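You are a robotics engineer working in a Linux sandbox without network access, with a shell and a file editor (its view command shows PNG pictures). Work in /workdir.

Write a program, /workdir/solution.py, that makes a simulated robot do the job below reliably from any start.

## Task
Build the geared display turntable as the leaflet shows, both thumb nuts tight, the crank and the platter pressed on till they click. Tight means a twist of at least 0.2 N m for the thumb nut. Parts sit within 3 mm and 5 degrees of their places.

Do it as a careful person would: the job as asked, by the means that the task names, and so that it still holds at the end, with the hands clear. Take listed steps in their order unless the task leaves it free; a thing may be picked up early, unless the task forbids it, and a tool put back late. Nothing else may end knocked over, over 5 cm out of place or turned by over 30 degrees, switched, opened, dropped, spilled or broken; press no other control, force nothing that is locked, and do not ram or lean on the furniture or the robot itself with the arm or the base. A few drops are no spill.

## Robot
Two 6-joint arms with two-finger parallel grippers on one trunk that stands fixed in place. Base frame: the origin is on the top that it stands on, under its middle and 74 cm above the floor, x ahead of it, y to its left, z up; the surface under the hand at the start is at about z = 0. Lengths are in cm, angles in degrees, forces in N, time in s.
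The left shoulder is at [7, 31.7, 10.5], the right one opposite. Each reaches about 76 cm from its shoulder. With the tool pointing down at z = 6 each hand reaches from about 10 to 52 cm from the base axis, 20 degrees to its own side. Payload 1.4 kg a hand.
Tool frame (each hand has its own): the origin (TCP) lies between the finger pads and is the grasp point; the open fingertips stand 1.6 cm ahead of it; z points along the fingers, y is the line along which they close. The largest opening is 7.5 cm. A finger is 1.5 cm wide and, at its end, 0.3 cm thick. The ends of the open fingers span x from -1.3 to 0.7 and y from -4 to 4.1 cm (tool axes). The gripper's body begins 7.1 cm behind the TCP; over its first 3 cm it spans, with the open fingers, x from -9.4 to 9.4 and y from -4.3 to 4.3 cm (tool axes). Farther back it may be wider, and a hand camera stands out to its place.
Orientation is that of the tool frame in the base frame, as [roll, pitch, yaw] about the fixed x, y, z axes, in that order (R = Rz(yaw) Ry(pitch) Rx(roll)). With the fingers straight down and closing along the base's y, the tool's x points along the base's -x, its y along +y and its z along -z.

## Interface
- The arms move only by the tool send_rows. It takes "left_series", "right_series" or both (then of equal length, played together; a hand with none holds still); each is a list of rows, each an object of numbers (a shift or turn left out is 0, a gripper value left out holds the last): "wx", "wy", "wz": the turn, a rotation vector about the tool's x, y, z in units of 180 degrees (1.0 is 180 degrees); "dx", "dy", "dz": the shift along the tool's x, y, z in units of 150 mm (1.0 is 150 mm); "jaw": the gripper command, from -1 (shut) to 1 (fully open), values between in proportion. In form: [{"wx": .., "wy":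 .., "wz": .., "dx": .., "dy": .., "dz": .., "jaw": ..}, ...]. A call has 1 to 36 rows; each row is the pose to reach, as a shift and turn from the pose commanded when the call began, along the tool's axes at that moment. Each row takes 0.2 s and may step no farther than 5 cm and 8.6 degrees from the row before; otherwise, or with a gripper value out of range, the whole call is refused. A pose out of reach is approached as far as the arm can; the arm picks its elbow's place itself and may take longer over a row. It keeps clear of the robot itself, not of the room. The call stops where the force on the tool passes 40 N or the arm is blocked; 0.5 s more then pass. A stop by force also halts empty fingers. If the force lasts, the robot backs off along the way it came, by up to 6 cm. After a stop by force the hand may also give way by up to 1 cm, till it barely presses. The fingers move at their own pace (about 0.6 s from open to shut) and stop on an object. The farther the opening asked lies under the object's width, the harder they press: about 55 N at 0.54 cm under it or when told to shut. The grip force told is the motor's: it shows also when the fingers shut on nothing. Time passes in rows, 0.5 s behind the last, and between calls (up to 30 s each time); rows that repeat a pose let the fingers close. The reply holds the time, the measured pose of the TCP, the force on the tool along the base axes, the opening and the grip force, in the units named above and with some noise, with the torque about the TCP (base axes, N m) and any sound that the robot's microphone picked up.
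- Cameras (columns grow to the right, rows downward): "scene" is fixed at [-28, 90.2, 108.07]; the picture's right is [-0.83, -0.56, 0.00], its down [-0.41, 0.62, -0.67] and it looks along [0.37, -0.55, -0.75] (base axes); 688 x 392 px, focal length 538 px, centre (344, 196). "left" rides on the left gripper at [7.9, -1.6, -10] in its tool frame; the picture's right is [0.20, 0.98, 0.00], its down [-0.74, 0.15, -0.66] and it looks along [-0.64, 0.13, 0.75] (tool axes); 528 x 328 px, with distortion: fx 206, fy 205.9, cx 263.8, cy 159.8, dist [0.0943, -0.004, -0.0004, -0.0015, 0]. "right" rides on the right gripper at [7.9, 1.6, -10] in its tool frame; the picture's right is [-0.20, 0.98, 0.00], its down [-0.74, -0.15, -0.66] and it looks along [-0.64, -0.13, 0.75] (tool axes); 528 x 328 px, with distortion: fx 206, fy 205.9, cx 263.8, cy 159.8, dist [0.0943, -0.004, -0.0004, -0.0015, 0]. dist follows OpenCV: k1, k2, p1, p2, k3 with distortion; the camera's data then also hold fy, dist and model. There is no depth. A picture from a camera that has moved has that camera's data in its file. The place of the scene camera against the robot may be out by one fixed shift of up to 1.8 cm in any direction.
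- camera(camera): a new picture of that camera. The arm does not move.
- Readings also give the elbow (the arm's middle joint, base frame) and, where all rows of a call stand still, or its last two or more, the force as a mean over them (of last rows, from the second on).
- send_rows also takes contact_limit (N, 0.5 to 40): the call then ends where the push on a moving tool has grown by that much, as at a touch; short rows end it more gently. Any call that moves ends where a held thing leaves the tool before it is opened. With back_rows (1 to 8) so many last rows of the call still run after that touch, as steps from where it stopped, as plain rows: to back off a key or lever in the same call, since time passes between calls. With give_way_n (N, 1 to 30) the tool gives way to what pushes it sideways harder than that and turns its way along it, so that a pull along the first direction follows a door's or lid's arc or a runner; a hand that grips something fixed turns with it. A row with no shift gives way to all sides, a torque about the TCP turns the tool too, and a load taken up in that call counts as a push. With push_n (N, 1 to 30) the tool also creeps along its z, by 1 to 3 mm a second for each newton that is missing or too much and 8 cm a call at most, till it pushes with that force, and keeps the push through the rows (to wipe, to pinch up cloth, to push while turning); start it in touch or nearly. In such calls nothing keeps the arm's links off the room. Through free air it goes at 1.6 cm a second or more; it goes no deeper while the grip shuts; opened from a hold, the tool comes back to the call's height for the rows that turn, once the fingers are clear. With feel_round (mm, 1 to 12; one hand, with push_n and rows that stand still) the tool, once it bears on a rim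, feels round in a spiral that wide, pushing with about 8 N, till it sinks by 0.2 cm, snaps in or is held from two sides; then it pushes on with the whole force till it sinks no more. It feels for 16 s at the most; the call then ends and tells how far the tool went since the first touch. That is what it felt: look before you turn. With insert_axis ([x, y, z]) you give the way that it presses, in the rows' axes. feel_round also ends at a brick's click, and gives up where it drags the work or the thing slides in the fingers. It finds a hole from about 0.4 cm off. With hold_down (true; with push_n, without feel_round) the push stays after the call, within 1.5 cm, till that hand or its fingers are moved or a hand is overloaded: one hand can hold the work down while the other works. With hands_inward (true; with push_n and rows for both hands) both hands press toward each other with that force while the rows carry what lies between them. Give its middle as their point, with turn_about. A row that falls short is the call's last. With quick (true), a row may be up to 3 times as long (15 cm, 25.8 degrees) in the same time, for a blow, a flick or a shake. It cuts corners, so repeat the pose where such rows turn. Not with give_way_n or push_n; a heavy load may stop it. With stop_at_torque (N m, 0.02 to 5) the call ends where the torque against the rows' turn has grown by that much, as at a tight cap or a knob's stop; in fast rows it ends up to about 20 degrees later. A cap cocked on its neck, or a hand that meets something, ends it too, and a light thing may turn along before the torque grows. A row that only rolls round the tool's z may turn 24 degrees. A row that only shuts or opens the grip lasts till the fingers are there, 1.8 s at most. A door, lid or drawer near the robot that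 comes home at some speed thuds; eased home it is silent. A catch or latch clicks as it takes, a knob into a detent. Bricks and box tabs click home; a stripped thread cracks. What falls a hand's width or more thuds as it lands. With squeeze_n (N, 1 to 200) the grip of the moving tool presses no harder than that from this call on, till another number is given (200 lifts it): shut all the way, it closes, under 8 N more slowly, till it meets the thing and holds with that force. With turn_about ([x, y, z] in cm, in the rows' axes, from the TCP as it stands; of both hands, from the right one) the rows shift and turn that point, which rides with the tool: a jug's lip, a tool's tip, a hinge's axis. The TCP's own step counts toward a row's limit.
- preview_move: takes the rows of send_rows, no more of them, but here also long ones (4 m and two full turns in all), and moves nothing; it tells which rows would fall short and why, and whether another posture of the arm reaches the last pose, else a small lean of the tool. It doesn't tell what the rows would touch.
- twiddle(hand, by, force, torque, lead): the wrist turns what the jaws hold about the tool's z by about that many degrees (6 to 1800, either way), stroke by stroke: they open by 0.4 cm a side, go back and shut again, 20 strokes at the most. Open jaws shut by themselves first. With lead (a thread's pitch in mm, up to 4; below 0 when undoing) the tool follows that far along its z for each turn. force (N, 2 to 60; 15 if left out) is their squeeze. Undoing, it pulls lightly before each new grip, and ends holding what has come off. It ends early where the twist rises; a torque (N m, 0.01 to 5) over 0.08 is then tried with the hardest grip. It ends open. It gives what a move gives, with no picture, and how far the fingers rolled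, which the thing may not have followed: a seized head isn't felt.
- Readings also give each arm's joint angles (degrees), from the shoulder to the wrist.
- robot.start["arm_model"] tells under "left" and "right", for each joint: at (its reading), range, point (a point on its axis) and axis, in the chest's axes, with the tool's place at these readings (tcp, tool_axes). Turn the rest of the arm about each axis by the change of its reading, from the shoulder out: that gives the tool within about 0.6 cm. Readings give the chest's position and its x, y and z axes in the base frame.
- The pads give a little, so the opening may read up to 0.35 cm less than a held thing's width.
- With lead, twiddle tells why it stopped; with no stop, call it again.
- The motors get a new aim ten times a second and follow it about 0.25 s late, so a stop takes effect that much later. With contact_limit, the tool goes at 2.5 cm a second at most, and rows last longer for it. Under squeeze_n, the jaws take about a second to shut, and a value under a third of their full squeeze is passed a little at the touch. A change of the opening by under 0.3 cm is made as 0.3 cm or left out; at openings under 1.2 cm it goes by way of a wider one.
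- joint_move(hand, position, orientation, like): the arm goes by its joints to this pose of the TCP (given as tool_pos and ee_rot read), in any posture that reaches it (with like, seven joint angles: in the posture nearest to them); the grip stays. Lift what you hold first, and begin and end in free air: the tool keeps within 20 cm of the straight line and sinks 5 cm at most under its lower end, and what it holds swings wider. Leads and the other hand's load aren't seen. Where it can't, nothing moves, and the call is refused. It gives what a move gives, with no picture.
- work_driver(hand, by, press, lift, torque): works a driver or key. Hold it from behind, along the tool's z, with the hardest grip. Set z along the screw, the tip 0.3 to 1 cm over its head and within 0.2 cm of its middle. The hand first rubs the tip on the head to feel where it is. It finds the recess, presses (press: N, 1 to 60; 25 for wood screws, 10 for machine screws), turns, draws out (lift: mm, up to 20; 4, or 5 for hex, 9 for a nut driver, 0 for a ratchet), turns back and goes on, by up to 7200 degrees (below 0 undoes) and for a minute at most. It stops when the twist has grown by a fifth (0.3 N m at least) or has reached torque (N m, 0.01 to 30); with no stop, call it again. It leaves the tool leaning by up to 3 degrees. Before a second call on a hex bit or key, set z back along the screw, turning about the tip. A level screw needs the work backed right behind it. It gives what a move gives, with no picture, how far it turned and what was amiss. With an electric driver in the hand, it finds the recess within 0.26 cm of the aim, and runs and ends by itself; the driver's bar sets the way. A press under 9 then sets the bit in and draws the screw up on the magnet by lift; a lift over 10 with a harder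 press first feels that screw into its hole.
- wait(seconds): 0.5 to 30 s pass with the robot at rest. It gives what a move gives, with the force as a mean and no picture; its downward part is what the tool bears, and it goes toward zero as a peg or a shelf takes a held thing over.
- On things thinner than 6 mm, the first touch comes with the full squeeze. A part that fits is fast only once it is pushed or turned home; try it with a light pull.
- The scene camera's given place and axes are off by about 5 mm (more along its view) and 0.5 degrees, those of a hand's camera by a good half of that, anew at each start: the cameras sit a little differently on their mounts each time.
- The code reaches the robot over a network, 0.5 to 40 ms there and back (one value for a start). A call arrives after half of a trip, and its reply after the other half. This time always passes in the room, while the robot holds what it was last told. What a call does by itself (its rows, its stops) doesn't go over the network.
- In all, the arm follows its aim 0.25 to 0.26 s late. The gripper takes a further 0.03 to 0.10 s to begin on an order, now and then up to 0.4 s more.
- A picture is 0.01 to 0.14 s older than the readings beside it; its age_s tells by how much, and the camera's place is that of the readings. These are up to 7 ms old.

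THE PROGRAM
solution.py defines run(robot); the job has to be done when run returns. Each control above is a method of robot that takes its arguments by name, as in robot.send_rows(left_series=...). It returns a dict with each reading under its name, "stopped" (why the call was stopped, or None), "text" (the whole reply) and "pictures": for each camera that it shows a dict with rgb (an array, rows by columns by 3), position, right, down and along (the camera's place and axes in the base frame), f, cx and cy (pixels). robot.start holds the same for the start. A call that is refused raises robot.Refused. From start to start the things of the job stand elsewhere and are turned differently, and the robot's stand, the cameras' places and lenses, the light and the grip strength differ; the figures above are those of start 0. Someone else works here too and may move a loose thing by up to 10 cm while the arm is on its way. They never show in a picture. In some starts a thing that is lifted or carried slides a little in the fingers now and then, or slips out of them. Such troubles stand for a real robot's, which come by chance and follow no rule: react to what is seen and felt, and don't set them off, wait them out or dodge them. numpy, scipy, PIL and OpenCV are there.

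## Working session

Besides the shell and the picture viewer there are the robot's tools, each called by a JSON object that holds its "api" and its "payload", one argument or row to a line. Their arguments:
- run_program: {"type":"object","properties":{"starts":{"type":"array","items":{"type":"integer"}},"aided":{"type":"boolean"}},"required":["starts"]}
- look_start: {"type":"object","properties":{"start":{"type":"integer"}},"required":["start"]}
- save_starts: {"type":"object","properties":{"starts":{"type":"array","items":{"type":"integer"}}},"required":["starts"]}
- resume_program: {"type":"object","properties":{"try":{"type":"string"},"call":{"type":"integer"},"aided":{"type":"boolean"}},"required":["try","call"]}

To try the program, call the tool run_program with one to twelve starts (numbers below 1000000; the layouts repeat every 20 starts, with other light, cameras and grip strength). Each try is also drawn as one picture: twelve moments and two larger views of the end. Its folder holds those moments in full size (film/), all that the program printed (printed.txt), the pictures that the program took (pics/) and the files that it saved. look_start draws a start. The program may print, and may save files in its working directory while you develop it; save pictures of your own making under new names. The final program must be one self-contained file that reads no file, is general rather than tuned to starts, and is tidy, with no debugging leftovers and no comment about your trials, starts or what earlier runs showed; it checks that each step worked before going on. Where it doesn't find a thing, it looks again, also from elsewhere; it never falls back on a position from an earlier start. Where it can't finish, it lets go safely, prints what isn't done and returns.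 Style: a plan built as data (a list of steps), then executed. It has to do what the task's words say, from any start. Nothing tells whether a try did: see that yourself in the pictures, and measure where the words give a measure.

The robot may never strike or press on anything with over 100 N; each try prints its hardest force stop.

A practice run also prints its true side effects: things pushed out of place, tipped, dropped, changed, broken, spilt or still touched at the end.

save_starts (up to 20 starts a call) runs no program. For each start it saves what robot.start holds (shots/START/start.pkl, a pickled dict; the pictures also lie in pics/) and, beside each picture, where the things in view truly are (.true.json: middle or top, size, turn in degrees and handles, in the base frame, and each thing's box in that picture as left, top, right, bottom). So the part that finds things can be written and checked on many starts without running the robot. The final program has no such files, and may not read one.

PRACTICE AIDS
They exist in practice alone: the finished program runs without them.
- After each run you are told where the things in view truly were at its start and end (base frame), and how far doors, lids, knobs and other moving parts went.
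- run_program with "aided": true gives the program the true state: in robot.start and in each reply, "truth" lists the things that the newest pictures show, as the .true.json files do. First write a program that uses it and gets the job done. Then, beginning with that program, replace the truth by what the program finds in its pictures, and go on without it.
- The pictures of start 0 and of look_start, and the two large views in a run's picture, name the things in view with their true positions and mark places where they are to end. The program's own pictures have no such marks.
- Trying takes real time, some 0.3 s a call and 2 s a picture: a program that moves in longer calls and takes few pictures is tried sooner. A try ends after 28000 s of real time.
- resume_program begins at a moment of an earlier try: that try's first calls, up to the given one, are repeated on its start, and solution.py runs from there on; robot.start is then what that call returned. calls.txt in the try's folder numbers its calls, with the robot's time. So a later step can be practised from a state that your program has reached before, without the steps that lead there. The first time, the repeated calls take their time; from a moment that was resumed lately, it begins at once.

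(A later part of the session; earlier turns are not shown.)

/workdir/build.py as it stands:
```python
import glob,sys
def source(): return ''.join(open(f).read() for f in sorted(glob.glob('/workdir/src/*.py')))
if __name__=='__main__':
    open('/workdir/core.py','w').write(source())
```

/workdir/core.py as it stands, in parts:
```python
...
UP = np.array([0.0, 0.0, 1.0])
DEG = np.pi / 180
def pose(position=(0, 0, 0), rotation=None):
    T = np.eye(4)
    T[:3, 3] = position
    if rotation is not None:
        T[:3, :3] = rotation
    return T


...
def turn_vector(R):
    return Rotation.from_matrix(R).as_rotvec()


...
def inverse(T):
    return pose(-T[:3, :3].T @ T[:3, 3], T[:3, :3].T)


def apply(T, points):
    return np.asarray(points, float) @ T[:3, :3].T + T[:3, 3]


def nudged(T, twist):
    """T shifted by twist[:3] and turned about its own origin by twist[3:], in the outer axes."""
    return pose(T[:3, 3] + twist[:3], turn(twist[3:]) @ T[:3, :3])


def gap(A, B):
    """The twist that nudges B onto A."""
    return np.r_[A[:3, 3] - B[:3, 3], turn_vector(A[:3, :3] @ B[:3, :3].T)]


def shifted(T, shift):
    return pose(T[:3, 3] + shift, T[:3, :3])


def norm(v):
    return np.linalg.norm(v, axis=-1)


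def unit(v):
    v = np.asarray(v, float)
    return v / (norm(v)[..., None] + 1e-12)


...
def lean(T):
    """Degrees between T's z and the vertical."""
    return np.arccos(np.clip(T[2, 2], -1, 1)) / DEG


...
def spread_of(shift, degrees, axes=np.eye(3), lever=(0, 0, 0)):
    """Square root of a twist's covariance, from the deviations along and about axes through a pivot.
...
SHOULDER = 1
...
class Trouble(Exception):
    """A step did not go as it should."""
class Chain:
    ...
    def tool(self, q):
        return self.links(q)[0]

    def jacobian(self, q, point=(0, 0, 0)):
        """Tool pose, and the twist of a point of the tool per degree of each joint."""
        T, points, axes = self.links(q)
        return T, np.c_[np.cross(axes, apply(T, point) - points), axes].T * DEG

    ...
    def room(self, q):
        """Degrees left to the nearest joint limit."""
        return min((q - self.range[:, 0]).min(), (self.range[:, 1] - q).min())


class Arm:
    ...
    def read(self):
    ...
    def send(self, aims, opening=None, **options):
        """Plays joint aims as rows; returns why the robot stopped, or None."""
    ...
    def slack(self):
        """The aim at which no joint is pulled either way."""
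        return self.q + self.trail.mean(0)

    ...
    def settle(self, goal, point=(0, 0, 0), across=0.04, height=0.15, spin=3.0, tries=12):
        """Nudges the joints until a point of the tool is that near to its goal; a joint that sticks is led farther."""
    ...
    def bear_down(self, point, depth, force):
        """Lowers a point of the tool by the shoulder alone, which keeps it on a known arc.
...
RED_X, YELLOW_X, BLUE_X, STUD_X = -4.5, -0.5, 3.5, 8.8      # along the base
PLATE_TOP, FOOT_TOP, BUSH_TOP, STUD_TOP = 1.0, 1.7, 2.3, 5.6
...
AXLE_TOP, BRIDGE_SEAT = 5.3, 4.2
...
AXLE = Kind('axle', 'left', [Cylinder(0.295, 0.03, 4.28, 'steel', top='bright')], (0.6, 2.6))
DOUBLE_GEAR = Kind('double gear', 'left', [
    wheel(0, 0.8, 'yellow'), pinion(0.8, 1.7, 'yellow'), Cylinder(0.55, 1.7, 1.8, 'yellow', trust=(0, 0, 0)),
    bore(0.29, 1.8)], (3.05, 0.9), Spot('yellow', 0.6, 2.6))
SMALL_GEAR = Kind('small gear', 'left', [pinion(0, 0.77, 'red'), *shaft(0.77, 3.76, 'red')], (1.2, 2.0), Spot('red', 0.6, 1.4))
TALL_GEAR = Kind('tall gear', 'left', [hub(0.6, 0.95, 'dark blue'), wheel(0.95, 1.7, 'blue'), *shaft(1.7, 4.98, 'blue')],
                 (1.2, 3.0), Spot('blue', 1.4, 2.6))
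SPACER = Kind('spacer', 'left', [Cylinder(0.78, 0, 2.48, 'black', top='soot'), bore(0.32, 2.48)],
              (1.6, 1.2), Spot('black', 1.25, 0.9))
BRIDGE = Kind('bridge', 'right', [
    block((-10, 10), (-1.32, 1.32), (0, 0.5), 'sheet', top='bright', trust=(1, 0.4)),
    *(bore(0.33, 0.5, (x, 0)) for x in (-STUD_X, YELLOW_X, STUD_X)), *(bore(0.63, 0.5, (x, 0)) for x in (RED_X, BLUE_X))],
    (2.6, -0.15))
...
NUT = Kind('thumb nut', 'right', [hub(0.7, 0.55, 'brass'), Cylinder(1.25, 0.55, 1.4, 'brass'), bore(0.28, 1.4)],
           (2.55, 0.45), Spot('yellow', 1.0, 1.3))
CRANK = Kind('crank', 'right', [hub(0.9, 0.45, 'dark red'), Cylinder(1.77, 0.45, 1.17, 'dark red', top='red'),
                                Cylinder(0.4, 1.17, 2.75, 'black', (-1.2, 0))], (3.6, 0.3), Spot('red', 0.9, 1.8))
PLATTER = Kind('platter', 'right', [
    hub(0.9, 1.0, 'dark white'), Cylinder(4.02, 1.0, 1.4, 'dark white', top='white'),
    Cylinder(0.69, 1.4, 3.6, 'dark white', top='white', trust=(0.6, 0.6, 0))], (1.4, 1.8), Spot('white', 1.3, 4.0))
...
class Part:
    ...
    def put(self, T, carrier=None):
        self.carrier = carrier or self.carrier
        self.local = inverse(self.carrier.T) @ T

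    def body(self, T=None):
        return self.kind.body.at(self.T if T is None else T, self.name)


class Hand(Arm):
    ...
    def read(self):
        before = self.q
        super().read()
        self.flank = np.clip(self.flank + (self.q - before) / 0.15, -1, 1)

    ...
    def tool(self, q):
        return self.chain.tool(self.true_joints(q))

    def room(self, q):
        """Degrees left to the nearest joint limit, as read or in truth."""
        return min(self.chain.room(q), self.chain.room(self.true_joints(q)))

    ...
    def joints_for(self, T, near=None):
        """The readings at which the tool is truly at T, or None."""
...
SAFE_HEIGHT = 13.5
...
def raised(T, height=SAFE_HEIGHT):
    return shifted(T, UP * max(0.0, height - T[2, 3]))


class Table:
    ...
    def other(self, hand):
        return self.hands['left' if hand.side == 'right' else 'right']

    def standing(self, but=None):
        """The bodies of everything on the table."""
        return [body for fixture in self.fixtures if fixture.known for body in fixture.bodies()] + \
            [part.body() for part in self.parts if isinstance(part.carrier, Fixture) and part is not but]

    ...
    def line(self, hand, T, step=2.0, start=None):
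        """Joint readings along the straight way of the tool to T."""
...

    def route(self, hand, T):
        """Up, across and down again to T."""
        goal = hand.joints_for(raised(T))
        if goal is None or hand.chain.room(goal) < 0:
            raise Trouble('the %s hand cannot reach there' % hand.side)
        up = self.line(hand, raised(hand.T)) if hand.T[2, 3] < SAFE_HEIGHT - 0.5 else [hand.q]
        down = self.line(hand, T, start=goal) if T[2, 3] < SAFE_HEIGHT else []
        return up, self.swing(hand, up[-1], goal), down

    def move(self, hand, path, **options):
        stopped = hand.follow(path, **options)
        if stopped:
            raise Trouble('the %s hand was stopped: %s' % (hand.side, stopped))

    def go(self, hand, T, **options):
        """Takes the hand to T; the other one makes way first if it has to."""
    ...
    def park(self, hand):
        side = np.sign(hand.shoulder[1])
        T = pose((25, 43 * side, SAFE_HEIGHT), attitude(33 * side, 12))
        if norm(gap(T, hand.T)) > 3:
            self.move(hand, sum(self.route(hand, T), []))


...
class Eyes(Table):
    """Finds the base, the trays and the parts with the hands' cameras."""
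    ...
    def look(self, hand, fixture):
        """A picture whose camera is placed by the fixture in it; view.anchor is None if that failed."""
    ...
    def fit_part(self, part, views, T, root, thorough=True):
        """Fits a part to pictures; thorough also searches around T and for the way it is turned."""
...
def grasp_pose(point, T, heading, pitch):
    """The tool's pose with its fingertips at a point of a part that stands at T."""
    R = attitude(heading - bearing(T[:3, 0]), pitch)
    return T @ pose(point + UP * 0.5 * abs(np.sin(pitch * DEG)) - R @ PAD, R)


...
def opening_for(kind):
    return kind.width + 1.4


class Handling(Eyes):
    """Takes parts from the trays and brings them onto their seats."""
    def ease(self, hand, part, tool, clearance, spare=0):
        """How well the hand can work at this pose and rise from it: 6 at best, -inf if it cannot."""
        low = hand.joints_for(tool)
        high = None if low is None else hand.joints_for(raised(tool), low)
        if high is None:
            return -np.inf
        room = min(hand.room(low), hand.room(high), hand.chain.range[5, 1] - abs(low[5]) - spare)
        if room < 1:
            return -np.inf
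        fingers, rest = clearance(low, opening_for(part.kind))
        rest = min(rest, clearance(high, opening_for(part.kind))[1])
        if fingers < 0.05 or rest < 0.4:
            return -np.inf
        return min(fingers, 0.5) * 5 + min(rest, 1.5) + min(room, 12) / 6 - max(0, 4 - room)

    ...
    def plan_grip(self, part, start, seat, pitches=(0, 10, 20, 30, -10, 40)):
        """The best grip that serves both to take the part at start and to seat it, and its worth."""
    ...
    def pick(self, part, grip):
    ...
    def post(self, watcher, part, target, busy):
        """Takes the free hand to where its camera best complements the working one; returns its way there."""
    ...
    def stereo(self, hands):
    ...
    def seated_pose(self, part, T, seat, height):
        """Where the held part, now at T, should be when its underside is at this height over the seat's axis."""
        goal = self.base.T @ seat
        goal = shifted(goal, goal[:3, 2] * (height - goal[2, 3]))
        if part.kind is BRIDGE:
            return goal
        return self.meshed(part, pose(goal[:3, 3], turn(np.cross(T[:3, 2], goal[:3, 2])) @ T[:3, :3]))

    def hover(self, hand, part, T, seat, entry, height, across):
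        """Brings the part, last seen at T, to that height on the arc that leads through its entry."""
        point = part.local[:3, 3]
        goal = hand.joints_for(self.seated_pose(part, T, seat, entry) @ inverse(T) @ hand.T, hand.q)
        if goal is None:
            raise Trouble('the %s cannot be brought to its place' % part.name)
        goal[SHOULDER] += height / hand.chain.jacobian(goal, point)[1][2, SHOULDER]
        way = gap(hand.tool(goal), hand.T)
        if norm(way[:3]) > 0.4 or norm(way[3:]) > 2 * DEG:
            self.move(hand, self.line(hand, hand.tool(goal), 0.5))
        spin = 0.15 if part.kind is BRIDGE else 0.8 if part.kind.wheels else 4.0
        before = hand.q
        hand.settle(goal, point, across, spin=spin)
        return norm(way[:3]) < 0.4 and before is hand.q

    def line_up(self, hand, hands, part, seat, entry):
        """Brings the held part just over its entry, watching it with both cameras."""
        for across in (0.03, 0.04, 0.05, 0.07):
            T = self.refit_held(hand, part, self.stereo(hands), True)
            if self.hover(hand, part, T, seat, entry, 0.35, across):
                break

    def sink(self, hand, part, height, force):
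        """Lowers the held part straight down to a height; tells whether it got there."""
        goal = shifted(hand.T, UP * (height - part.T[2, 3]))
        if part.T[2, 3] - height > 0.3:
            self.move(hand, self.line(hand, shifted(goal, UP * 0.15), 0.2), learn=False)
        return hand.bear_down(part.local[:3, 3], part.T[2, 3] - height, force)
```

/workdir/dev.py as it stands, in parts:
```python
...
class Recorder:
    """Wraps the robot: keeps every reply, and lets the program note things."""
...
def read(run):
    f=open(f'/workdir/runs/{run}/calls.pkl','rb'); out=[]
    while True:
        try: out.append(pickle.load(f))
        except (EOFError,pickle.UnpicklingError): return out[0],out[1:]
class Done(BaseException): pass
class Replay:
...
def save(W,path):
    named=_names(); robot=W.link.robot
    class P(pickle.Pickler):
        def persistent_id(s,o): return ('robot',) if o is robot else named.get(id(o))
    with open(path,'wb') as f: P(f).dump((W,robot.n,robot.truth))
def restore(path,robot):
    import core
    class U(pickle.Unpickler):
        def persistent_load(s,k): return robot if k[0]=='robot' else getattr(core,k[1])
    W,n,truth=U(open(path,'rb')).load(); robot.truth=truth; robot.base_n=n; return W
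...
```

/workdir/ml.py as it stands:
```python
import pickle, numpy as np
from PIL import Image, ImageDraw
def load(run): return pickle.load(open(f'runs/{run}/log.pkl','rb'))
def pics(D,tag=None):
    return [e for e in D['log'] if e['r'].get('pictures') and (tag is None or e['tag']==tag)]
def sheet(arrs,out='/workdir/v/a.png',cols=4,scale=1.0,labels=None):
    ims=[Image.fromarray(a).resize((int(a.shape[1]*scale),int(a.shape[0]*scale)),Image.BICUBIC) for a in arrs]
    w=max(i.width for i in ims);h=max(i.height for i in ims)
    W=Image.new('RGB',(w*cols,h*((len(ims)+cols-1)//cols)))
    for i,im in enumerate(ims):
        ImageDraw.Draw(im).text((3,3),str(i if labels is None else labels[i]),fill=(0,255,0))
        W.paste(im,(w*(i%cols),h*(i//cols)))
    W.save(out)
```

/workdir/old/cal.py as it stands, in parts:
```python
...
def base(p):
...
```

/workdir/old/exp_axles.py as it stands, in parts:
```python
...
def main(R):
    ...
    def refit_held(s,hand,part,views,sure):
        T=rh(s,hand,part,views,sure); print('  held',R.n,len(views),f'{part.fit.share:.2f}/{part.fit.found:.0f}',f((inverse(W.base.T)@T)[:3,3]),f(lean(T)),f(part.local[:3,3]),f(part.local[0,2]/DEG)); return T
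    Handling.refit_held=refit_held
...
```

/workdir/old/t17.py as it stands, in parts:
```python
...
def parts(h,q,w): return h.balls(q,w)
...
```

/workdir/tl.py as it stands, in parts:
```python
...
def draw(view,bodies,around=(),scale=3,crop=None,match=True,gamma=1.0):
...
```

```bash
cd /workdir; python - <<'E'
p='src/g_motion.py'; s=open(p).read()
a=s.index("    def route(self"); b=s.index("    def move(self")
s=s[:a]+'''    def above(self, hand, T, near=None):
        """Joint readings at a safe height over T, or None; the fingers swing outward if the arm is short."""
        axis = unit(np.cross(T[:3, 3] - hand.shoulder, UP))
        for swing, need in ((0, 4), (7, 4), (14, 4), (21, 2), (0, 0), (10, 0)):
            q = hand.joints_for(nudged(raised(T), np.r_[0, 0, 0, axis * swing * DEG]), near)
            if q is not None and hand.room(q) > need:
                return q
        return None

    def route(self, hand, T):
        """Up, across and down again to T."""
        low = hand.T[2, 3] < SAFE_HEIGHT - 0.5
        start, goal = self.above(hand, hand.T, hand.q) if low else hand.q, self.above(hand, T)
        if start is None or goal is None:
            raise Trouble('the %s hand cannot reach there' % hand.side)
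        up = self.line(hand, hand.tool(start)) if low else [start]
        return up, self.swing(hand, start, goal), self.line(hand, T, start=goal)

'''+s[b:]
open(p,'w').write(s)
p='src/i_handling.py'; s=open(p).read()
s=s.replace("high = None if low is None else hand.joints_for(raised(tool), low)\n        if high is None:\n            return -np.inf\n        room = min(hand.room(low), hand.room(high), hand.chain.range[5, 1] - abs(low[5]) - spare)\n        if room < 1:\n            return -np.inf\n",
"room = 0 if low is None else min(hand.room(low), hand.chain.range[5, 1] - abs(low[5]) - spare)\n        high = self.above(hand, tool, low) if room > 1 else None\n        if high is None:\n            return -np.inf\n")
a=s.index("    def hover(self"); 
s=s[:a]+'''    def hover(self, hand, part, T, seat, entry, height, across):
        """Brings the part, last seen at T, to that height on the arc that leads through its entry."""
        point = apply(part.local, (entry.x, 0, 0))
        goal = hand.joints_for(self.seated_pose(part, T, seat, entry.height) @ inverse(T) @ hand.T, hand.q)
        if goal is None:
            raise Trouble('the %s cannot be brought to its place' % part.name)
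        goal[SHOULDER] += height / hand.chain.jacobian(goal, point)[1][2, SHOULDER]
        way, before = gap(hand.tool(goal), hand.T), hand.q
        if norm(way[:3]) > 0.4 or norm(way[3:]) > 2 * DEG:
            self.move(hand, self.line(hand, hand.tool(goal), 0.5))
        hand.settle(goal, point, across, spin=0.3 if part.kind is BRIDGE else 0.8 if part.kind.wheels else 4.0)
        return before is hand.q

    def line_up(self, hand, hands, part, seat, entry):
        """Brings the held part just over its entry, watching it with both cameras."""
        for across in (0.03, 0.04, 0.05, 0.07):
            T = self.refit_held(hand, part, self.stereo(hands), True)
            if self.hover(hand, part, T, seat, entry, 0.35, across):
                break

    def sink(self, hand, part, height, force):
        """Lowers the held part straight down to a height; tells whether it got there."""
        goal = shifted(hand.T, UP * (height - part.T[2, 3]))
        if part.T[2, 3] - height > 0.3:
            self.move(hand, self.line(hand, shifted(goal, UP * 0.15), 0.2), learn=False)
        return hand.bear_down(part.local[:3, 3], part.T[2, 3] - height, force)
'''
open(p,'w').write(s)
E
cat > src/j_plan.py <<'E'


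# ---------------------------------------------------------------- the job

Entry = namedtuple('Entry', 'x height')     # where along a part, and how high, a hole meets its pin
Step = namedtuple('Step', 'name kind x seat entries finish')

PLAN = [
    Step('red axle', AXLE, RED_X, PLATE_TOP, [Entry(0, BUSH_TOP)], 'lower'),
    Step('yellow axle', AXLE, YELLOW_X, PLATE_TOP, [Entry(0, BUSH_TOP)], 'lower'),
    Step('blue axle', AXLE, BLUE_X, PLATE_TOP, [Entry(0, BUSH_TOP)], 'lower'),
    Step('yellow gear', DOUBLE_GEAR, YELLOW_X, BUSH_TOP, [Entry(0, AXLE_TOP)], 'lower'),
    Step('red gear', SMALL_GEAR, RED_X, BUSH_TOP, [Entry(0, AXLE_TOP)], 'lower'),
    Step('blue gear', TALL_GEAR, BLUE_X, BUSH_TOP, [Entry(0, AXLE_TOP)], 'lower'),
    Step('first spacer', SPACER, -STUD_X, FOOT_TOP, [Entry(0, STUD_TOP)], 'lower'),
    Step('second spacer', SPACER, STUD_X, FOOT_TOP, [Entry(0, STUD_TOP)], 'lower'),
    Step('bridge', BRIDGE, 0, BRIDGE_SEAT, [Entry(BLUE_X, 7.3), Entry(RED_X, 6.1)], 'lower'),
    Step('first thumb nut', NUT, -STUD_X, 4.7, [Entry(0, STUD_TOP)], 'screw'),
    Step('second thumb nut', NUT, STUD_X, 4.7, [Entry(0, STUD_TOP)], 'screw'),
    Step('crank', CRANK, RED_X, 5.2, [Entry(0, 6.1)], 'press'),
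    Step('platter', PLATTER, BLUE_X, 6.2, [Entry(0, 7.3)], 'press'),
]


class Job(Handling):
    def approach(self, step, part):
        hand, grip, first = part.carrier, part.grip, step.entries[0]
        seat = pose((step.x, 0, step.seat))
        low = grasp_pose(grip.point, self.base.T @ seat, grip.placing, grip.pitch)
        self.go(hand, shifted(low, UP * (first.height + 2 - step.seat)))
        self.look(hand, self.base)
        watcher = self.other(hand)
        busy = [hand.q, hand.joints_for(low, hand.q), self.above(hand, low, hand.q)]
        back = self.post(watcher, part, apply(self.base.T, (step.x + first.x, 0, first.height)), busy)
        T = self.refit_held(hand, part, self.stereo([watcher, hand]), False)
        self.hover(hand, part, T, seat, first, 0.9, 0.08)
        return back

    def enter(self, step, part, entry):
        hand, seat = part.carrier, pose((step.x, 0, step.seat))
        hands = [self.other(hand), hand]
        for attempt in range(3):
            self.line_up(hand, hands, part, seat, entry)
            point = apply(part.local, (entry.x, 0, 0))
            entered = hand.bear_down(point, apply(hand.T, point)[2] - entry.height + 0.3, 5)
            self.refit_held(hand, part, self.stereo(hands), True)
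            if entered:
                return
            self.move(hand, self.line(hand, shifted(hand.T, UP * 0.6), 0.3), learn=False)
        raise Trouble('the %s does not go on' % part.name)
E
python build.py
cat > solution.py <<'E'
import sys,time; sys.path.insert(0,'/workdir')
from core import *
import dev
def f(x): return np.round(x,2).tolist()
FROM=('016_start27',8)
def main(R):
    t0=time.process_time()
    W=dev.restore(f'/workdir/runs/{FROM[0]}/state{FROM[1]}.pkl',R); W.__class__=Job
    rh=Handling.refit_held
    def refit_held(s,hand,part,views,sure):
        T=rh(s,hand,part,views,sure); U=inverse(W.base.T)@T; print('  held',R.n,len(views),f'{part.fit.share:.2f}/{part.fit.found:.0f}',f(U[:3,3]),f(turn_vector(U[:3,:3])/DEG),f(part.local[:3,3])); return T
    Handling.refit_held=refit_held
    k=8; step,part=PLAN[k],W.parts[k]
    seat=pose((step.x,0,step.seat))
    w,grip=W.plan_grip(part,part.T,W.base.T@seat); print(w,grip.hand.side,grip[1:]); hand=grip.hand
    W.park(W.other(hand))
    W.pick(part,grip); print(R.n,hand.width)
    back=W.approach(step,part); hands=[W.other(hand),hand]
    dev.save(W,'stateA.pkl'); print('A',R.n)
    for e in step.entries:
        W.enter(step,part,e); print('entered',R.n)
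    print('sunk',W.sink(hand,part,step.seat+0.05,5)); T=W.refit_held(hand,part,W.stereo(hands),True)
    hand.send([hand.slack()]*2); hand.send([hand.aim]*2,opening=opening_for(part.kind))
    part.put(T,W.base); part.fitted=True
    W.move(hand,W.line(hand,shifted(hand.T,UP*3),0.7))
    V=W.stereo(hands); fit=W.fit_part(part,V,T,spread_of((.1,.1,.3),(2,2,.5))); part.put(fit.T); print('  final',f(part.local[:3,3]),f(lean(fit.T)),f(fit.share))
    if back: W.move(W.other(hand),back)
    dev.save(W,f'state9.pkl'); print(R.n,'cpu',round(time.process_time()-t0))
    return W
def run(robot): main(dev.Recorder(robot))
E
```

```text
(no output)
```

{"api": "resume_program", "payload": {
  "try": "016_start27",
  "call": 506,
  "aided": true
}}

```text
start 27: the program ran to its end; ended at 903 s after 95 calls; force stops 0; side effects: none; picture: runs/017_start27/film.png
truly, at the start (base frame, cm): turntable base middle [25.0, 1.6, 2.8], turned 40.0 degrees; axle middle [21.3, 30.8, 3.0], turned -92.0 degrees; axle middle [21.1, 26.8, 3.0], turned -92.0 degrees; axle middle [21.0, 22.8, 3.0], turned -92.0 degrees; small gear middle [31.6, 36.6, 2.4], turned -92.0 degrees; double gear middle [31.4, 29.9, 1.4], turned -92.0 degrees; tall gear middle [31.2, 22.4, 3.0], turned -92.0 degrees; spacer middle [25.2, 36.9, 1.8], turned -56.0 degrees; spacer middle [25.9, 26.6, 1.8], turned -92.0 degrees; bridge middle [22.3, -22.5, 1.7], turned -90.0 degrees; thumb nut middle [28.1, -14.0, 1.2], turned -90.0 degrees; thumb nut middle [29.5, -19.5, 1.2], turned 37.0 degrees; hand crank middle [35.0, -15.5, 1.9], turned -90.0 degrees; platter middle [31.7, -29.7, 2.3], turned -68.0 degrees; gear tray middle [27.4, 29.6, 1.0], turned -92.0 degrees; platter tray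 middle [29.5, -22.5, 0.7], turned -90.0 degrees
truly, at the end (base frame, cm): turntable base middle [25.0, 1.6, 2.8], turned 40.0 degrees; axle middle [21.5, -1.3, 3.1], turned 162.0 degrees; axle middle [24.6, 1.3, 3.1], turned 175.0 degrees; small gear middle [21.5, -1.3, 4.1], turned -176.0 degrees; double gear middle [24.5, 1.3, 3.1], turned -146.0 degrees; tall gear middle [27.7, 3.9, 4.7], turned -125.0 degrees; spacer middle [31.7, 7.3, 2.9], turned -129.0 degrees; spacer middle [18.2, -4.0, 2.9], turned -151.0 degrees; bridge middle [25.1, 1.7, 5.6], turned 40.0 degrees; thumb nut middle [28.1, -14.0, 1.2], turned -90.0 degrees; thumb nut middle [29.5, -19.5, 1.2], turned 37.0 degrees; hand crank middle [35.0, -15.5, 1.9], turned -90.0 degrees; platter middle [31.7, -29.7, 2.3], turned -68.0 degrees; gear tray middle [27.4, 29.6, 1.0], turned -92.0 degrees; platter tray middle [29.5, -22.5, 0.7], turned -90.0 degrees; turntable leaflet middle [56.0, 3.8, 13.3], turned -98.0 degrees
11.754460732647967 right (array([ 0. ,  0. , -0.1]), 0, np.float64(-91.8334418196666), np.float64(38.09943718190819))
11 2.54
  held 16 2 0.69/210 [-0.08, 0.07, 9.4] [-0.29, -0.63, -0.8] [0.08, -0.03, 1.54]
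A 23
  held 25 2 0.73/211 [0.02, 0.01, 7.84] [-0.09, -1.5, 0.17] [0.07, -0.03, 1.55]
  held 30 2 0.76/216 [-0.03, 0.08, 7.61] [-0.06, -1.09, 0.2] [0.07, -0.03, 1.55]
  held 39 2 0.76/216 [0.04, -0.03, 7.59] [-0.41, -1.21, -0.06] [0.07, -0.03, 1.55]
  held 42 2 0.77/218 [0.05, -0.03, 7.58] [-0.4, -1.23, -0.09] [0.06, -0.04, 1.56]
  held 47 2 0.77/213 [-0.06, 0.05, 6.73] [-0.69, -0.01, -0.03] [0.05, -0.03, 1.58]
entered 47
  held 49 2 0.76/210 [-0.06, 0.05, 6.73] [-0.69, -0.05, -0.02] [0.05, -0.03, 1.58]
  held 58 2 0.76/208 [0.05, 0.02, 6.48] [-0.8, -0.02, 0.01] [0.04, -0.04, 1.6]
  held 64 2 0.76/207 [0.1, 0.03, 6.47] [-0.78, -0.15, 0.04] [0.04, -0.03, 1.61]
  held 73 2 0.76/207 [0.07, 0.01, 6.47] [-0.77, -0.03, 0.04] [0.04, -0.04, 1.61]
  held 83 2 0.74/203 [-0.19, -0.06, 5.6] [-1.38, 5.03, 0.03] [0.07, -0.05, 1.59]
entered 83
sunk False
  held 89 2 0.72/200 [-0.15, -0.02, 5.42] [-1.1, 6.54, 0.15] [0.08, -0.04, 1.55]
  final [-0.16, -0.03, 5.44] 7.11 0.79
95 cpu 22
```

```bash
cd /workdir; cat > rv.py <<'E'
"""replay solution.main on a run, and draw the held part in each refit"""
import sys
from tl import *
import dev, importlib.util
def load(run):
    spec=importlib.util.spec_from_file_location('sol',f'/workdir/runs/{run}/solution.py'); m=importlib.util.module_from_spec(spec); spec.loader.exec_module(m); return m
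def raw(run,ns,scale=2,cols=2,crop=None,gamma=1):
    s,c=dev.read(run); ims=[];lab=[]
    for n in ns:
        name,kw,r=c[n-1]
        for cam,p in r['pictures'].items():
            a=np.asarray(p['rgb']); 
            if crop: a=a[crop[1]:crop[3],crop[0]:crop[2]]
            ims.append((255*(a/255)**gamma).astype(np.uint8)); lab.append(f'{n} {cam}')
    sheet(ims,cols=cols,scale=scale,labels=lab)
def cams(run):
    s,c=dev.read(run); return [(i+1,kw['camera'][0]) for i,(n,kw,r) in enumerate(c) if n=='camera']
if __name__=='__main__':
    print(cams(sys.argv[1]))
    if len(sys.argv)>2: raw(sys.argv[1],list(map(int,sys.argv[2:])),1.5)
E
python rv.py 017_start27 72 73 82 83
```

```text
[(3, 'r'), (5, 'r'), (7, 'r'), (13, 'r'), (15, 'l'), (16, 'r'), (24, 'l'), (25, 'r'), (29, 'l'), (30, 'r'), (38, 'l'), (39, 'r'), (41, 'l'), (42, 'r'), (46, 'l'), (47, 'r'), (48, 'l'), (49, 'r'), (57, 'l'), (58, 'r'), (63, 'l'), (64, 'r'), (72, 'l'), (73, 'r'), (82, 'l'), (83, 'r'), (88, 'l'), (89, 'r'), (93, 'l'), (94, 'r')]
```

View /workdir/v/a.png

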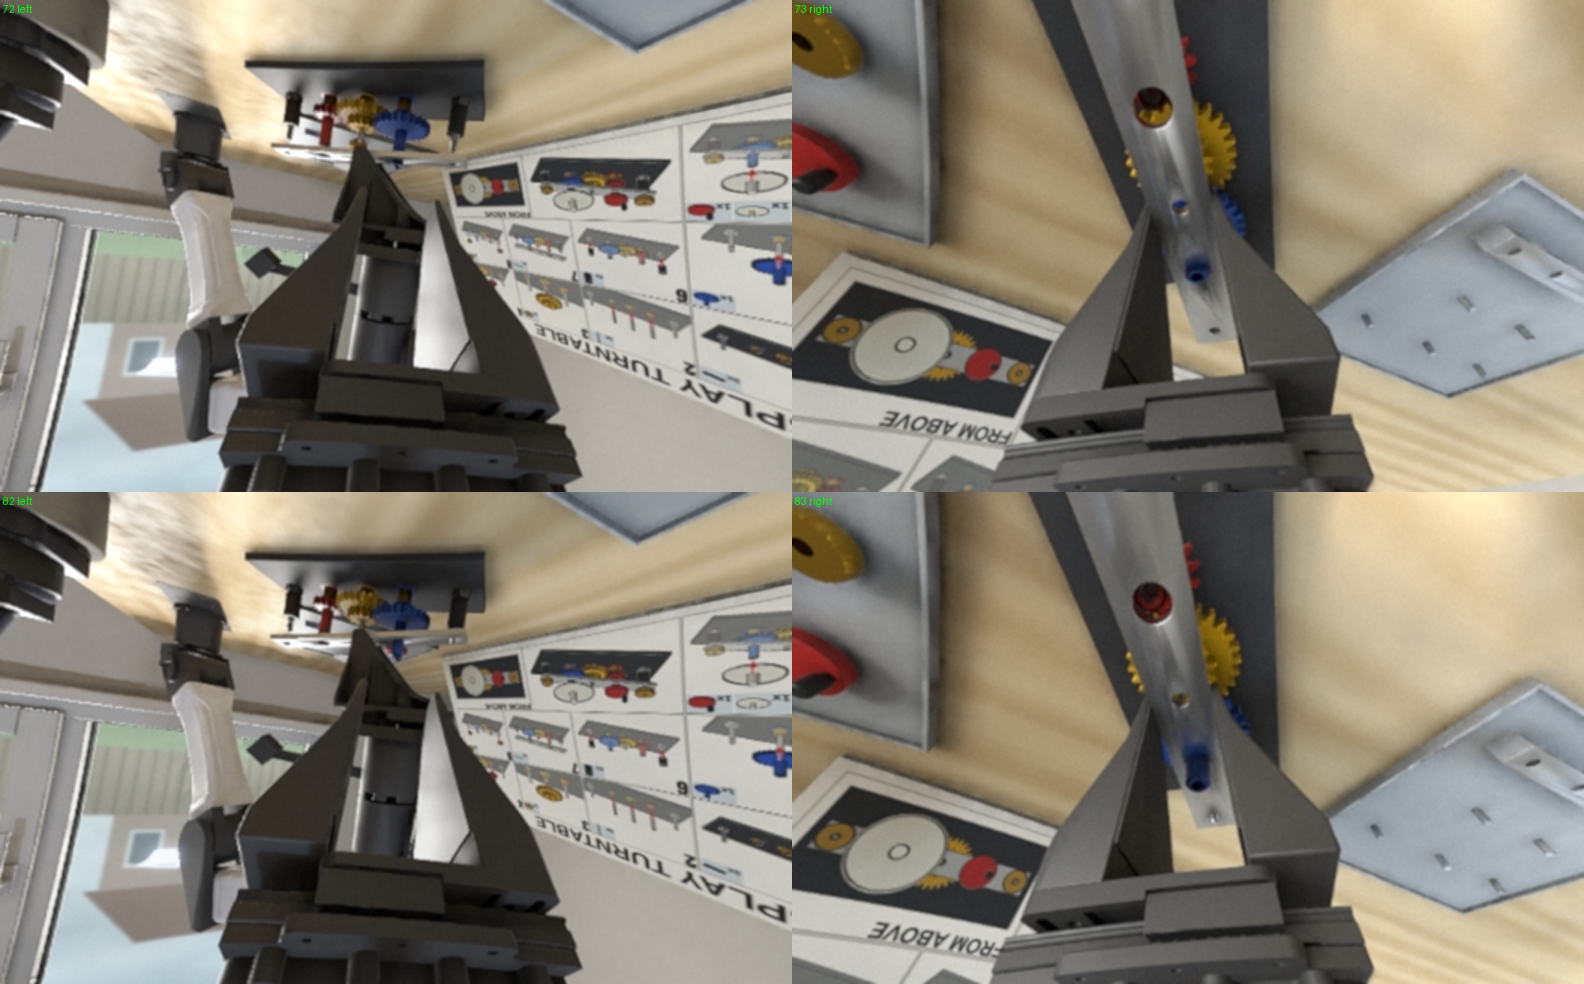

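```bash
cd /workdir; cat > t23.py <<'E'
from rv import *
s,c=dev.read('017_start27'); ims=[]
def crop(n,box,k,g=0.7):
    a=np.asarray(list(c[n-1][2]['pictures'].values())[0]['rgb'])[box[1]:box[3],box[0]:box[2]]
    return cv2.resize((255*(a/255)**g).astype(np.uint8),None,fx=k,fy=k,interpolation=cv2.INTER_CUBIC)
ims=[crop(n,(215,45,275,105),6) for n in(73,83,89)]+[crop(n,(205,60,265,120),6)[::-1,::-1].copy() for n in(72,82,88)]+[crop(94,(200,40,320,160),3),crop(93,(170,30,330,150),3)[::-1,::-1].copy()]
sheet(ims,cols=3)
for n in range(73,89):
    nm,kw,r=c[n-1]; print(n,nm,r.get('right_tool_pos'),r.get('right_ee_rot'),r.get('right_force'),r.get('right_ft_torque'))
print([t for t in c[93][2]['truth'] if t['name'] in('small gear','bridge','tall gear')])
E
python t23.py
```

```text
73 camera None None None None
74 send_rows [24.19, 3.42, 7.81] [178.9, 2.7, -142.6] [0.2, -0.6, -0.4] [-0.03, 0.0, 0.0]
75 send_rows [24.28, 3.41, 7.81] [179.0, 2.9, -142.6] [-0.1, -0.1, -0.1] [0.03, 0.05, -0.01]
76 send_rows [24.26, 3.43, 7.81] [178.7, 2.8, -142.7] [0.1, 0.8, 0.2] [0.01, 0.01, -0.01]
77 send_rows [24.24, 3.36, 7.82] [178.8, 2.6, -142.7] [-0.6, -0.3, -0.7] [0.04, -0.02, -0.01]
78 send_rows [24.21, 3.36, 7.57] [179.0, 2.4, -142.7] [-1.2, -1.8, -0.2] [-0.01, 0.04, -0.01]
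79 send_rows [24.2, 3.35, 7.3] [179.1, 2.0, -142.6] [-0.2, -2.2, 0.4] [-0.06, 0.04, 0.01]
80 send_rows [24.08, 3.15, 7.08] [179.4, 1.2, -142.6] [-2.6, -3.2, 1.1] [-0.11, 0.06, 0.01]
81 send_rows [24.13, 3.17, 6.84] [179.5, 1.0, -142.7] [-1.8, -2.6, 1.8] [-0.15, 0.12, -0.01]
82 camera None None None None
83 camera None None None None
84 send_rows [24.15, 3.26, 6.62] [179.3, 1.3, -142.7] [1.4, 3.4, 8.2] [-0.16, 0.12, 0.04]
85 send_rows [24.06, 3.21, 6.64] [179.4, 1.2, -142.6] [-1.1, -1.8, 2.6] [-0.07, 0.08, 0.0]
86 send_rows [24.12, 3.21, 6.66] [179.4, 1.2, -142.7] [-2.1, -1.6, 3.1] [-0.03, 0.03, 0.02]
87 send_rows [24.13, 3.23, 6.61] [179.4, 1.2, -142.6] [-1.2, -1.8, 4.9] [0.0, 0.02, -0.01]
88 camera None None None None
[{'name': 'small gear', 'centre': [21.5, -1.3, 4.1], 'size': [3.1, 3.1, 3.8], 'yaw': -176.0, 'tilt': 2, 'foot_top_z': [2.2, 6.1]}, {'name': 'tall gear', 'centre': [27.7, 3.9, 4.7], 'size': [5.5, 5.5, 5.0], 'yaw': -125.0, 'tilt': 0, 'foot_top_z': [2.2, 7.2]}, {'name': 'bridge', 'centre': [25.1, 1.7, 5.6], 'size': [20.0, 2.6, 0.5], 'yaw': 40.0, 'tilt': 7, 'foot_top_z': [4.0, 7.1]}]
```

View /workdir/v/a.png

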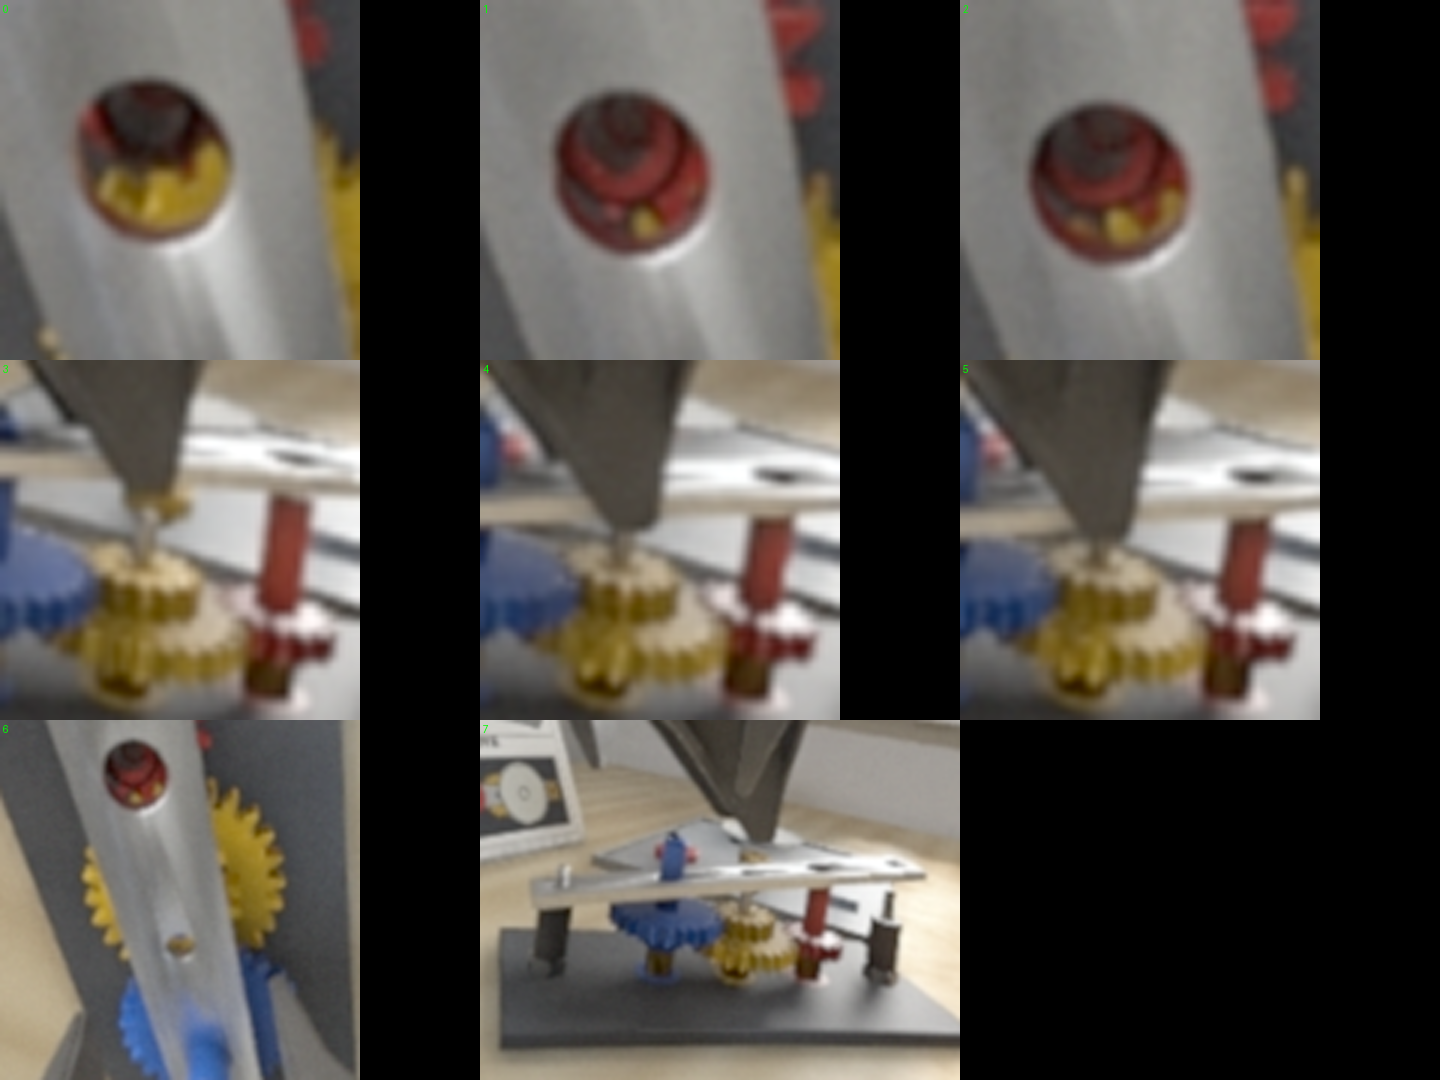

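```bash
cd /workdir; cat > t23.py <<'E'
from rv import *
for run in('016_start27','017_start27'):
  s,c=dev.read(run); last={}
  for n,(nm,kw,r) in enumerate(c,1):
    for t in r.get('truth') or []:
        if t['name'] in('axle','small gear','tall gear','double gear') and abs(t['centre'][1])<8 and t['foot_top_z'][0]<2.6:
            key=(t['name'],round((t['centre'][0]-25)/3)); v=(t['centre'],t['tilt'],t['yaw'])
            if last.get(key)!=v: print(run[:3],n,key,v)
            last[key]=v
W=dev.restore('runs/016_start27/state8.pkl',dev.Replay('017_start27'))
for p in W.parts[:8]: print(p.name,p.local[:3,3],apply(p.local,(0,0,p.kind.height)),lean(p.local))
E
python t23.py
```

```text
016 76 ('axle', -1) ([21.5, -1.2, 4.7], 0, 157.0)
016 77 ('axle', -1) ([21.4, -1.3, 4.7], 0, 158.0)
016 78 ('axle', -1) ([21.5, -1.2, 4.7], 0, 158.0)
016 81 ('axle', -1) ([21.5, -1.2, 4.7], 0, 157.0)
016 84 ('axle', -1) ([21.5, -1.2, 4.5], 1, 157.0)
016 85 ('axle', -1) ([21.5, -1.2, 4.3], 1, 157.0)
016 86 ('axle', -1) ([21.5, -1.3, 3.7], 1, 157.0)
016 87 ('axle', -1) ([21.5, -1.3, 3.7], 2, 157.0)
016 89 ('axle', -1) ([21.5, -1.3, 3.1], 2, 157.0)
016 95 ('axle', -1) ([21.5, -1.2, 3.1], 0, 157.0)
016 119 ('axle', 0) ([24.6, 1.4, 4.4], 0, 174.0)
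016 120 ('axle', 0) ([24.6, 1.3, 4.4], 1, 174.0)
016 121 ('axle', 0) ([24.7, 1.1, 4.4], 1, 174.0)
016 122 ('axle', 0) ([24.6, 1.0, 4.4], 1, 175.0)
016 124 ('axle', 0) ([24.5, 1.2, 4.4], 1, 175.0)
016 126 ('axle', 0) ([24.5, 1.2, 4.5], 1, 175.0)
016 127 ('axle', 0) ([24.6, 1.1, 4.5], 1, 175.0)
016 129 ('axle', 0) ([24.5, 1.1, 4.5], 1, 176.0)
016 130 ('axle', 0) ([24.6, 1.1, 4.5], 1, 175.0)
016 134 ('axle', 0) ([24.7, 1.1, 4.5], 1, 175.0)
016 139 ('axle', 0) ([24.7, 1.1, 4.5], 1, 176.0)
016 143 ('axle', 0) ([24.7, 1.1, 4.5], 1, 175.0)
016 150 ('axle', 0) ([24.7, 1.1, 4.5], 1, 176.0)
016 152 ('axle', 0) ([24.6, 1.2, 4.5], 1, 176.0)
016 153 ('axle', 0) ([24.7, 1.2, 4.5], 1, 176.0)
016 165 ('axle', 0) ([24.6, 1.3, 4.1], 0, 176.0)
016 166 ('axle', 0) ([24.6, 1.3, 3.9], 0, 176.0)
016 169 ('axle', 0) ([24.6, 1.3, 3.3], 0, 176.0)
016 170 ('axle', 0) ([24.6, 1.3, 3.2], 0, 176.0)
016 171 ('axle', 0) ([24.6, 1.3, 3.1], 0, 176.0)
016 201 ('axle', 1) ([27.7, 3.7, 4.7], 1, -160.0)
016 203 ('axle', 1) ([27.7, 3.8, 4.6], 1, -161.0)
016 204 ('axle', 1) ([27.7, 3.8, 4.5], 1, -161.0)
016 207 ('axle', 1) ([27.7, 3.9, 4.4], 1, -161.0)
016 208 ('axle', 1) ([27.7, 3.9, 3.9], 0, -161.0)
016 211 ('axle', 1) ([27.7, 3.8, 3.5], 0, -160.0)
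016 212 ('axle', 1) ([27.7, 3.9, 3.2], 0, -160.0)
016 213 ('axle', 1) ([27.7, 3.9, 3.1], 1, -160.0)
016 216 ('axle', 1) ([27.7, 3.8, 3.1], 1, -160.0)
016 217 ('axle', 1) ([27.7, 3.9, 3.1], 0, -160.0)
016 276 ('axle', 0) ([24.6, 1.3, 3.1], 1, 176.0)
016 277 ('axle', 0) ([24.6, 1.3, 3.1], 1, 175.0)
016 278 ('axle', 0) ([24.5, 1.3, 3.1], 1, 175.0)
016 279 ('axle', 0) ([24.6, 1.3, 3.1], 1, 176.0)
016 279 ('double gear', 0) ([24.6, 1.2, 3.3], 1, -148.0)
016 280 ('axle', 0) ([24.6, 1.3, 3.1], 0, 176.0)
016 280 ('double gear', 0) ([24.6, 1.3, 3.1], 1, -148.0)
016 283 ('axle', 0) ([24.6, 1.3, 3.1], 1, 176.0)
016 284 ('axle', 0) ([24.6, 1.3, 3.1], 0, 176.0)
016 284 ('double gear', 0) ([24.6, 1.3, 3.1], 0, -148.0)
016 335 ('axle', -1) ([21.5, -1.2, 3.1], 2, 157.0)
016 336 ('axle', -1) ([21.5, -1.2, 3.1], 3, 157.0)
016 337 ('axle', -1) ([21.5, -1.2, 3.1], 3, 156.0)
016 339 ('axle', -1) ([21.5, -1.2, 3.1], 1, 159.0)
016 339 ('small gear', -1) ([21.5, -1.2, 4.4], 1, -174.0)
016 339 ('double gear', 0) ([24.6, 1.3, 3.1], 0, -149.0)
016 340 ('small gear', -1) ([21.5, -1.2, 4.2], 1, -174.0)
016 341 ('small gear', -1) ([21.5, -1.2, 4.1], 0, -174.0)
016 342 ('axle', -1) ([21.5, -1.2, 3.1], 1, 160.0)
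016 399 ('axle', -1) ([21.5, -1.3, 3.1], 0, 160.0)
016 399 ('axle', 1) ([27.7, 3.8, 3.1], 1, -160.0)
016 399 ('small gear', -1) ([21.5, -1.2, 4.1], 0, -175.0)
016 399 ('double gear', 0) ([24.5, 1.3, 3.1], 0, -147.0)
016 399 ('tall gear', 1) ([27.7, 3.8, 4.9], 0, -126.0)
016 400 ('axle', 1) ([27.7, 3.9, 3.1], 0, -160.0)
016 400 ('small gear', -1) ([21.5, -1.3, 4.1], 0, -176.0)
016 400 ('double gear', 0) ([24.5, 1.3, 3.1], 0, -146.0)
016 400 ('tall gear', 1) ([27.7, 3.9, 4.7], 1, -126.0)
016 404 ('axle', 0) ([24.6, 1.3, 3.1], 1, 176.0)
016 404 ('tall gear', 1) ([27.7, 3.9, 4.7], 0, -126.0)
016 458 ('axle', 0) ([24.6, 1.3, 3.1], 1, 175.0)
017 1 ('axle', -1) ([21.5, -1.3, 3.1], 0, 160.0)
017 1 ('axle', 0) ([24.6, 1.3, 3.1], 1, 175.0)
017 1 ('axle', 1) ([27.7, 3.9, 3.1], 0, -160.0)
017 1 ('small gear', -1) ([21.5, -1.3, 4.1], 0, -176.0)
017 1 ('double gear', 0) ([24.5, 1.3, 3.1], 0, -146.0)
017 1 ('tall gear', 1) ([27.7, 3.9, 4.7], 0, -126.0)
017 50 ('axle', 1) ([27.7, 3.9, 3.1], 2, -160.0)
017 50 ('tall gear', 1) ([27.7, 4.0, 4.7], 3, -126.0)
017 51 ('tall gear', 1) ([27.8, 4.0, 4.7], 3, -126.0)
017 66 ('tall gear', 1) ([27.7, 4.0, 4.7], 3, -126.0)
017 67 ('axle', 1) ([27.7, 3.9, 3.1], 1, -160.0)
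017 67 ('tall gear', 1) ([27.7, 3.9, 4.7], 1, -125.0)
017 68 ('axle', 1) ([27.7, 3.9, 3.1], 2, -160.0)
017 68 ('tall gear', 1) ([27.7, 4.0, 4.7], 3, -125.0)
017 69 ('axle', 1) ([27.7, 3.9, 3.1], 1, -160.0)
017 69 ('tall gear', 1) ([27.7, 3.9, 4.7], 2, -125.0)
017 74 ('tall gear', 1) ([27.7, 3.9, 4.7], 1, -125.0)
017 75 ('axle', 1) ([27.7, 3.9, 3.1], 2, -160.0)
017 75 ('tall gear', 1) ([27.7, 3.9, 4.7], 2, -125.0)
017 76 ('tall gear', 1) ([27.7, 4.0, 4.7], 2, -125.0)
017 78 ('axle', 1) ([27.7, 3.9, 3.1], 1, -160.0)
017 78 ('tall gear', 1) ([27.7, 3.9, 4.7], 2, -125.0)
017 79 ('tall gear', 1) ([27.7, 3.9, 4.7], 1, -125.0)
017 80 ('axle', -1) ([21.5, -1.3, 3.1], 3, 160.0)
017 80 ('small gear', -1) ([21.4, -1.4, 4.1], 4, -177.0)
017 80 ('tall gear', 1) ([27.7, 3.9, 4.7], 0, -125.0)
017 81 ('axle', -1) ([21.5, -1.3, 3.1], 3, 161.0)
017 81 ('axle', 0) ([24.6, 1.3, 3.1], 0, 175.0)
017 81 ('axle', 1) ([27.7, 3.9, 3.1], 0, -160.0)
017 81 ('small gear', -1) ([21.4, -1.4, 4.1], 4, -176.0)
017 84 ('axle', -1) ([21.5, -1.3, 3.1], 2, 161.0)
017 84 ('small gear', -1) ([21.5, -1.4, 4.1], 3, -176.0)
017 86 ('axle', -1) ([21.5, -1.3, 3.1], 2, 162.0)
017 87 ('small gear', -1) ([21.5, -1.3, 4.1], 2, -176.0)
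017 90 ('small gear', -1) ([21.5, -1.4, 4.1], 3, -176.0)
017 91 ('axle', -1) ([21.5, -1.3, 3.1], 1, 162.0)
017 91 ('small gear', -1) ([21.5, -1.3, 4.1], 2, -176.0)
axle 0 [-4.59 -0.08  1.24] [-4.58 -0.05  5.52] 0.44512220626272514
axle 1 [-0.52  0.04  1.07] [-0.51  0.12  5.35] 1.127689576001926
axle 2 [ 3.51 -0.02  0.93] [3.53 0.03 5.21] 0.6182387620342126
double gear 3 [-0.5  -0.    2.32] [-0.51 -0.01  4.12] 0.37615306424180595
small gear 4 [-4.54 -0.11  2.35] [-4.51 -0.02  6.12] 1.4299732691839855
tall gear 5 [ 3.57 -0.01  2.32] [3.55 0.01 7.31] 0.3119841828658646
spacer 6 [-8.83 -0.01  1.71] [-8.8  0.   4.2] 0.6645143391634023
spacer 7 [8.76 0.   1.78] [8.81 0.03 4.26] 1.1019651794437917
```

```bash
cd /workdir; cat > rp.py <<'E'
"""replay a run's own solution.main with the present core; collects the held fits"""
from rv import *
import core
def collect(run,upto=10**9,quiet=True):
    m=load(run); R=dev.Replay(run); out=[]; orig=core.Eyes.fit_part
    def fit_part(s,part,views,T,root,thorough=True):
        fit=orig(s,part,views,T,root,thorough); out.append(dict(n=R.n,part=part,views=[copy.copy(v) for v in views],T0=T,root=root,fit=fit,base=s.base.T,around=s.standing(but=part),W=s,truth=list(R.truth)))
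        if R.n>=upto: raise dev.Done()
        return fit
    core.Eyes.fit_part=fit_part; sv=dev.save; dev.save=lambda *a:None
    import io,contextlib
    try:
        with contextlib.redirect_stdout(io.StringIO() if quiet else sys.stdout): m.main(R)
    except dev.Done as e: print('done',e)
    finally: core.Eyes.fit_part=orig; dev.save=sv
    return out
E
cat > t23.py <<'E'
from rp import *
L=collect('017_start27')
ims=[]
for e in L:
    if e['n'] in(42,73):
        for v in e['views']: ims.append(draw(v,[e['part'].body(e['fit'].T)],e['around'],4 if v.hand.side=='right' else 5,'auto',gamma=.8))
ims=[np.rot90(a).copy() if a.shape[0]>a.shape[1] else a[::-1,::-1].copy() for a in ims]
sheet(ims,cols=2)
E
python t23.py
```

```text
(no output)
```

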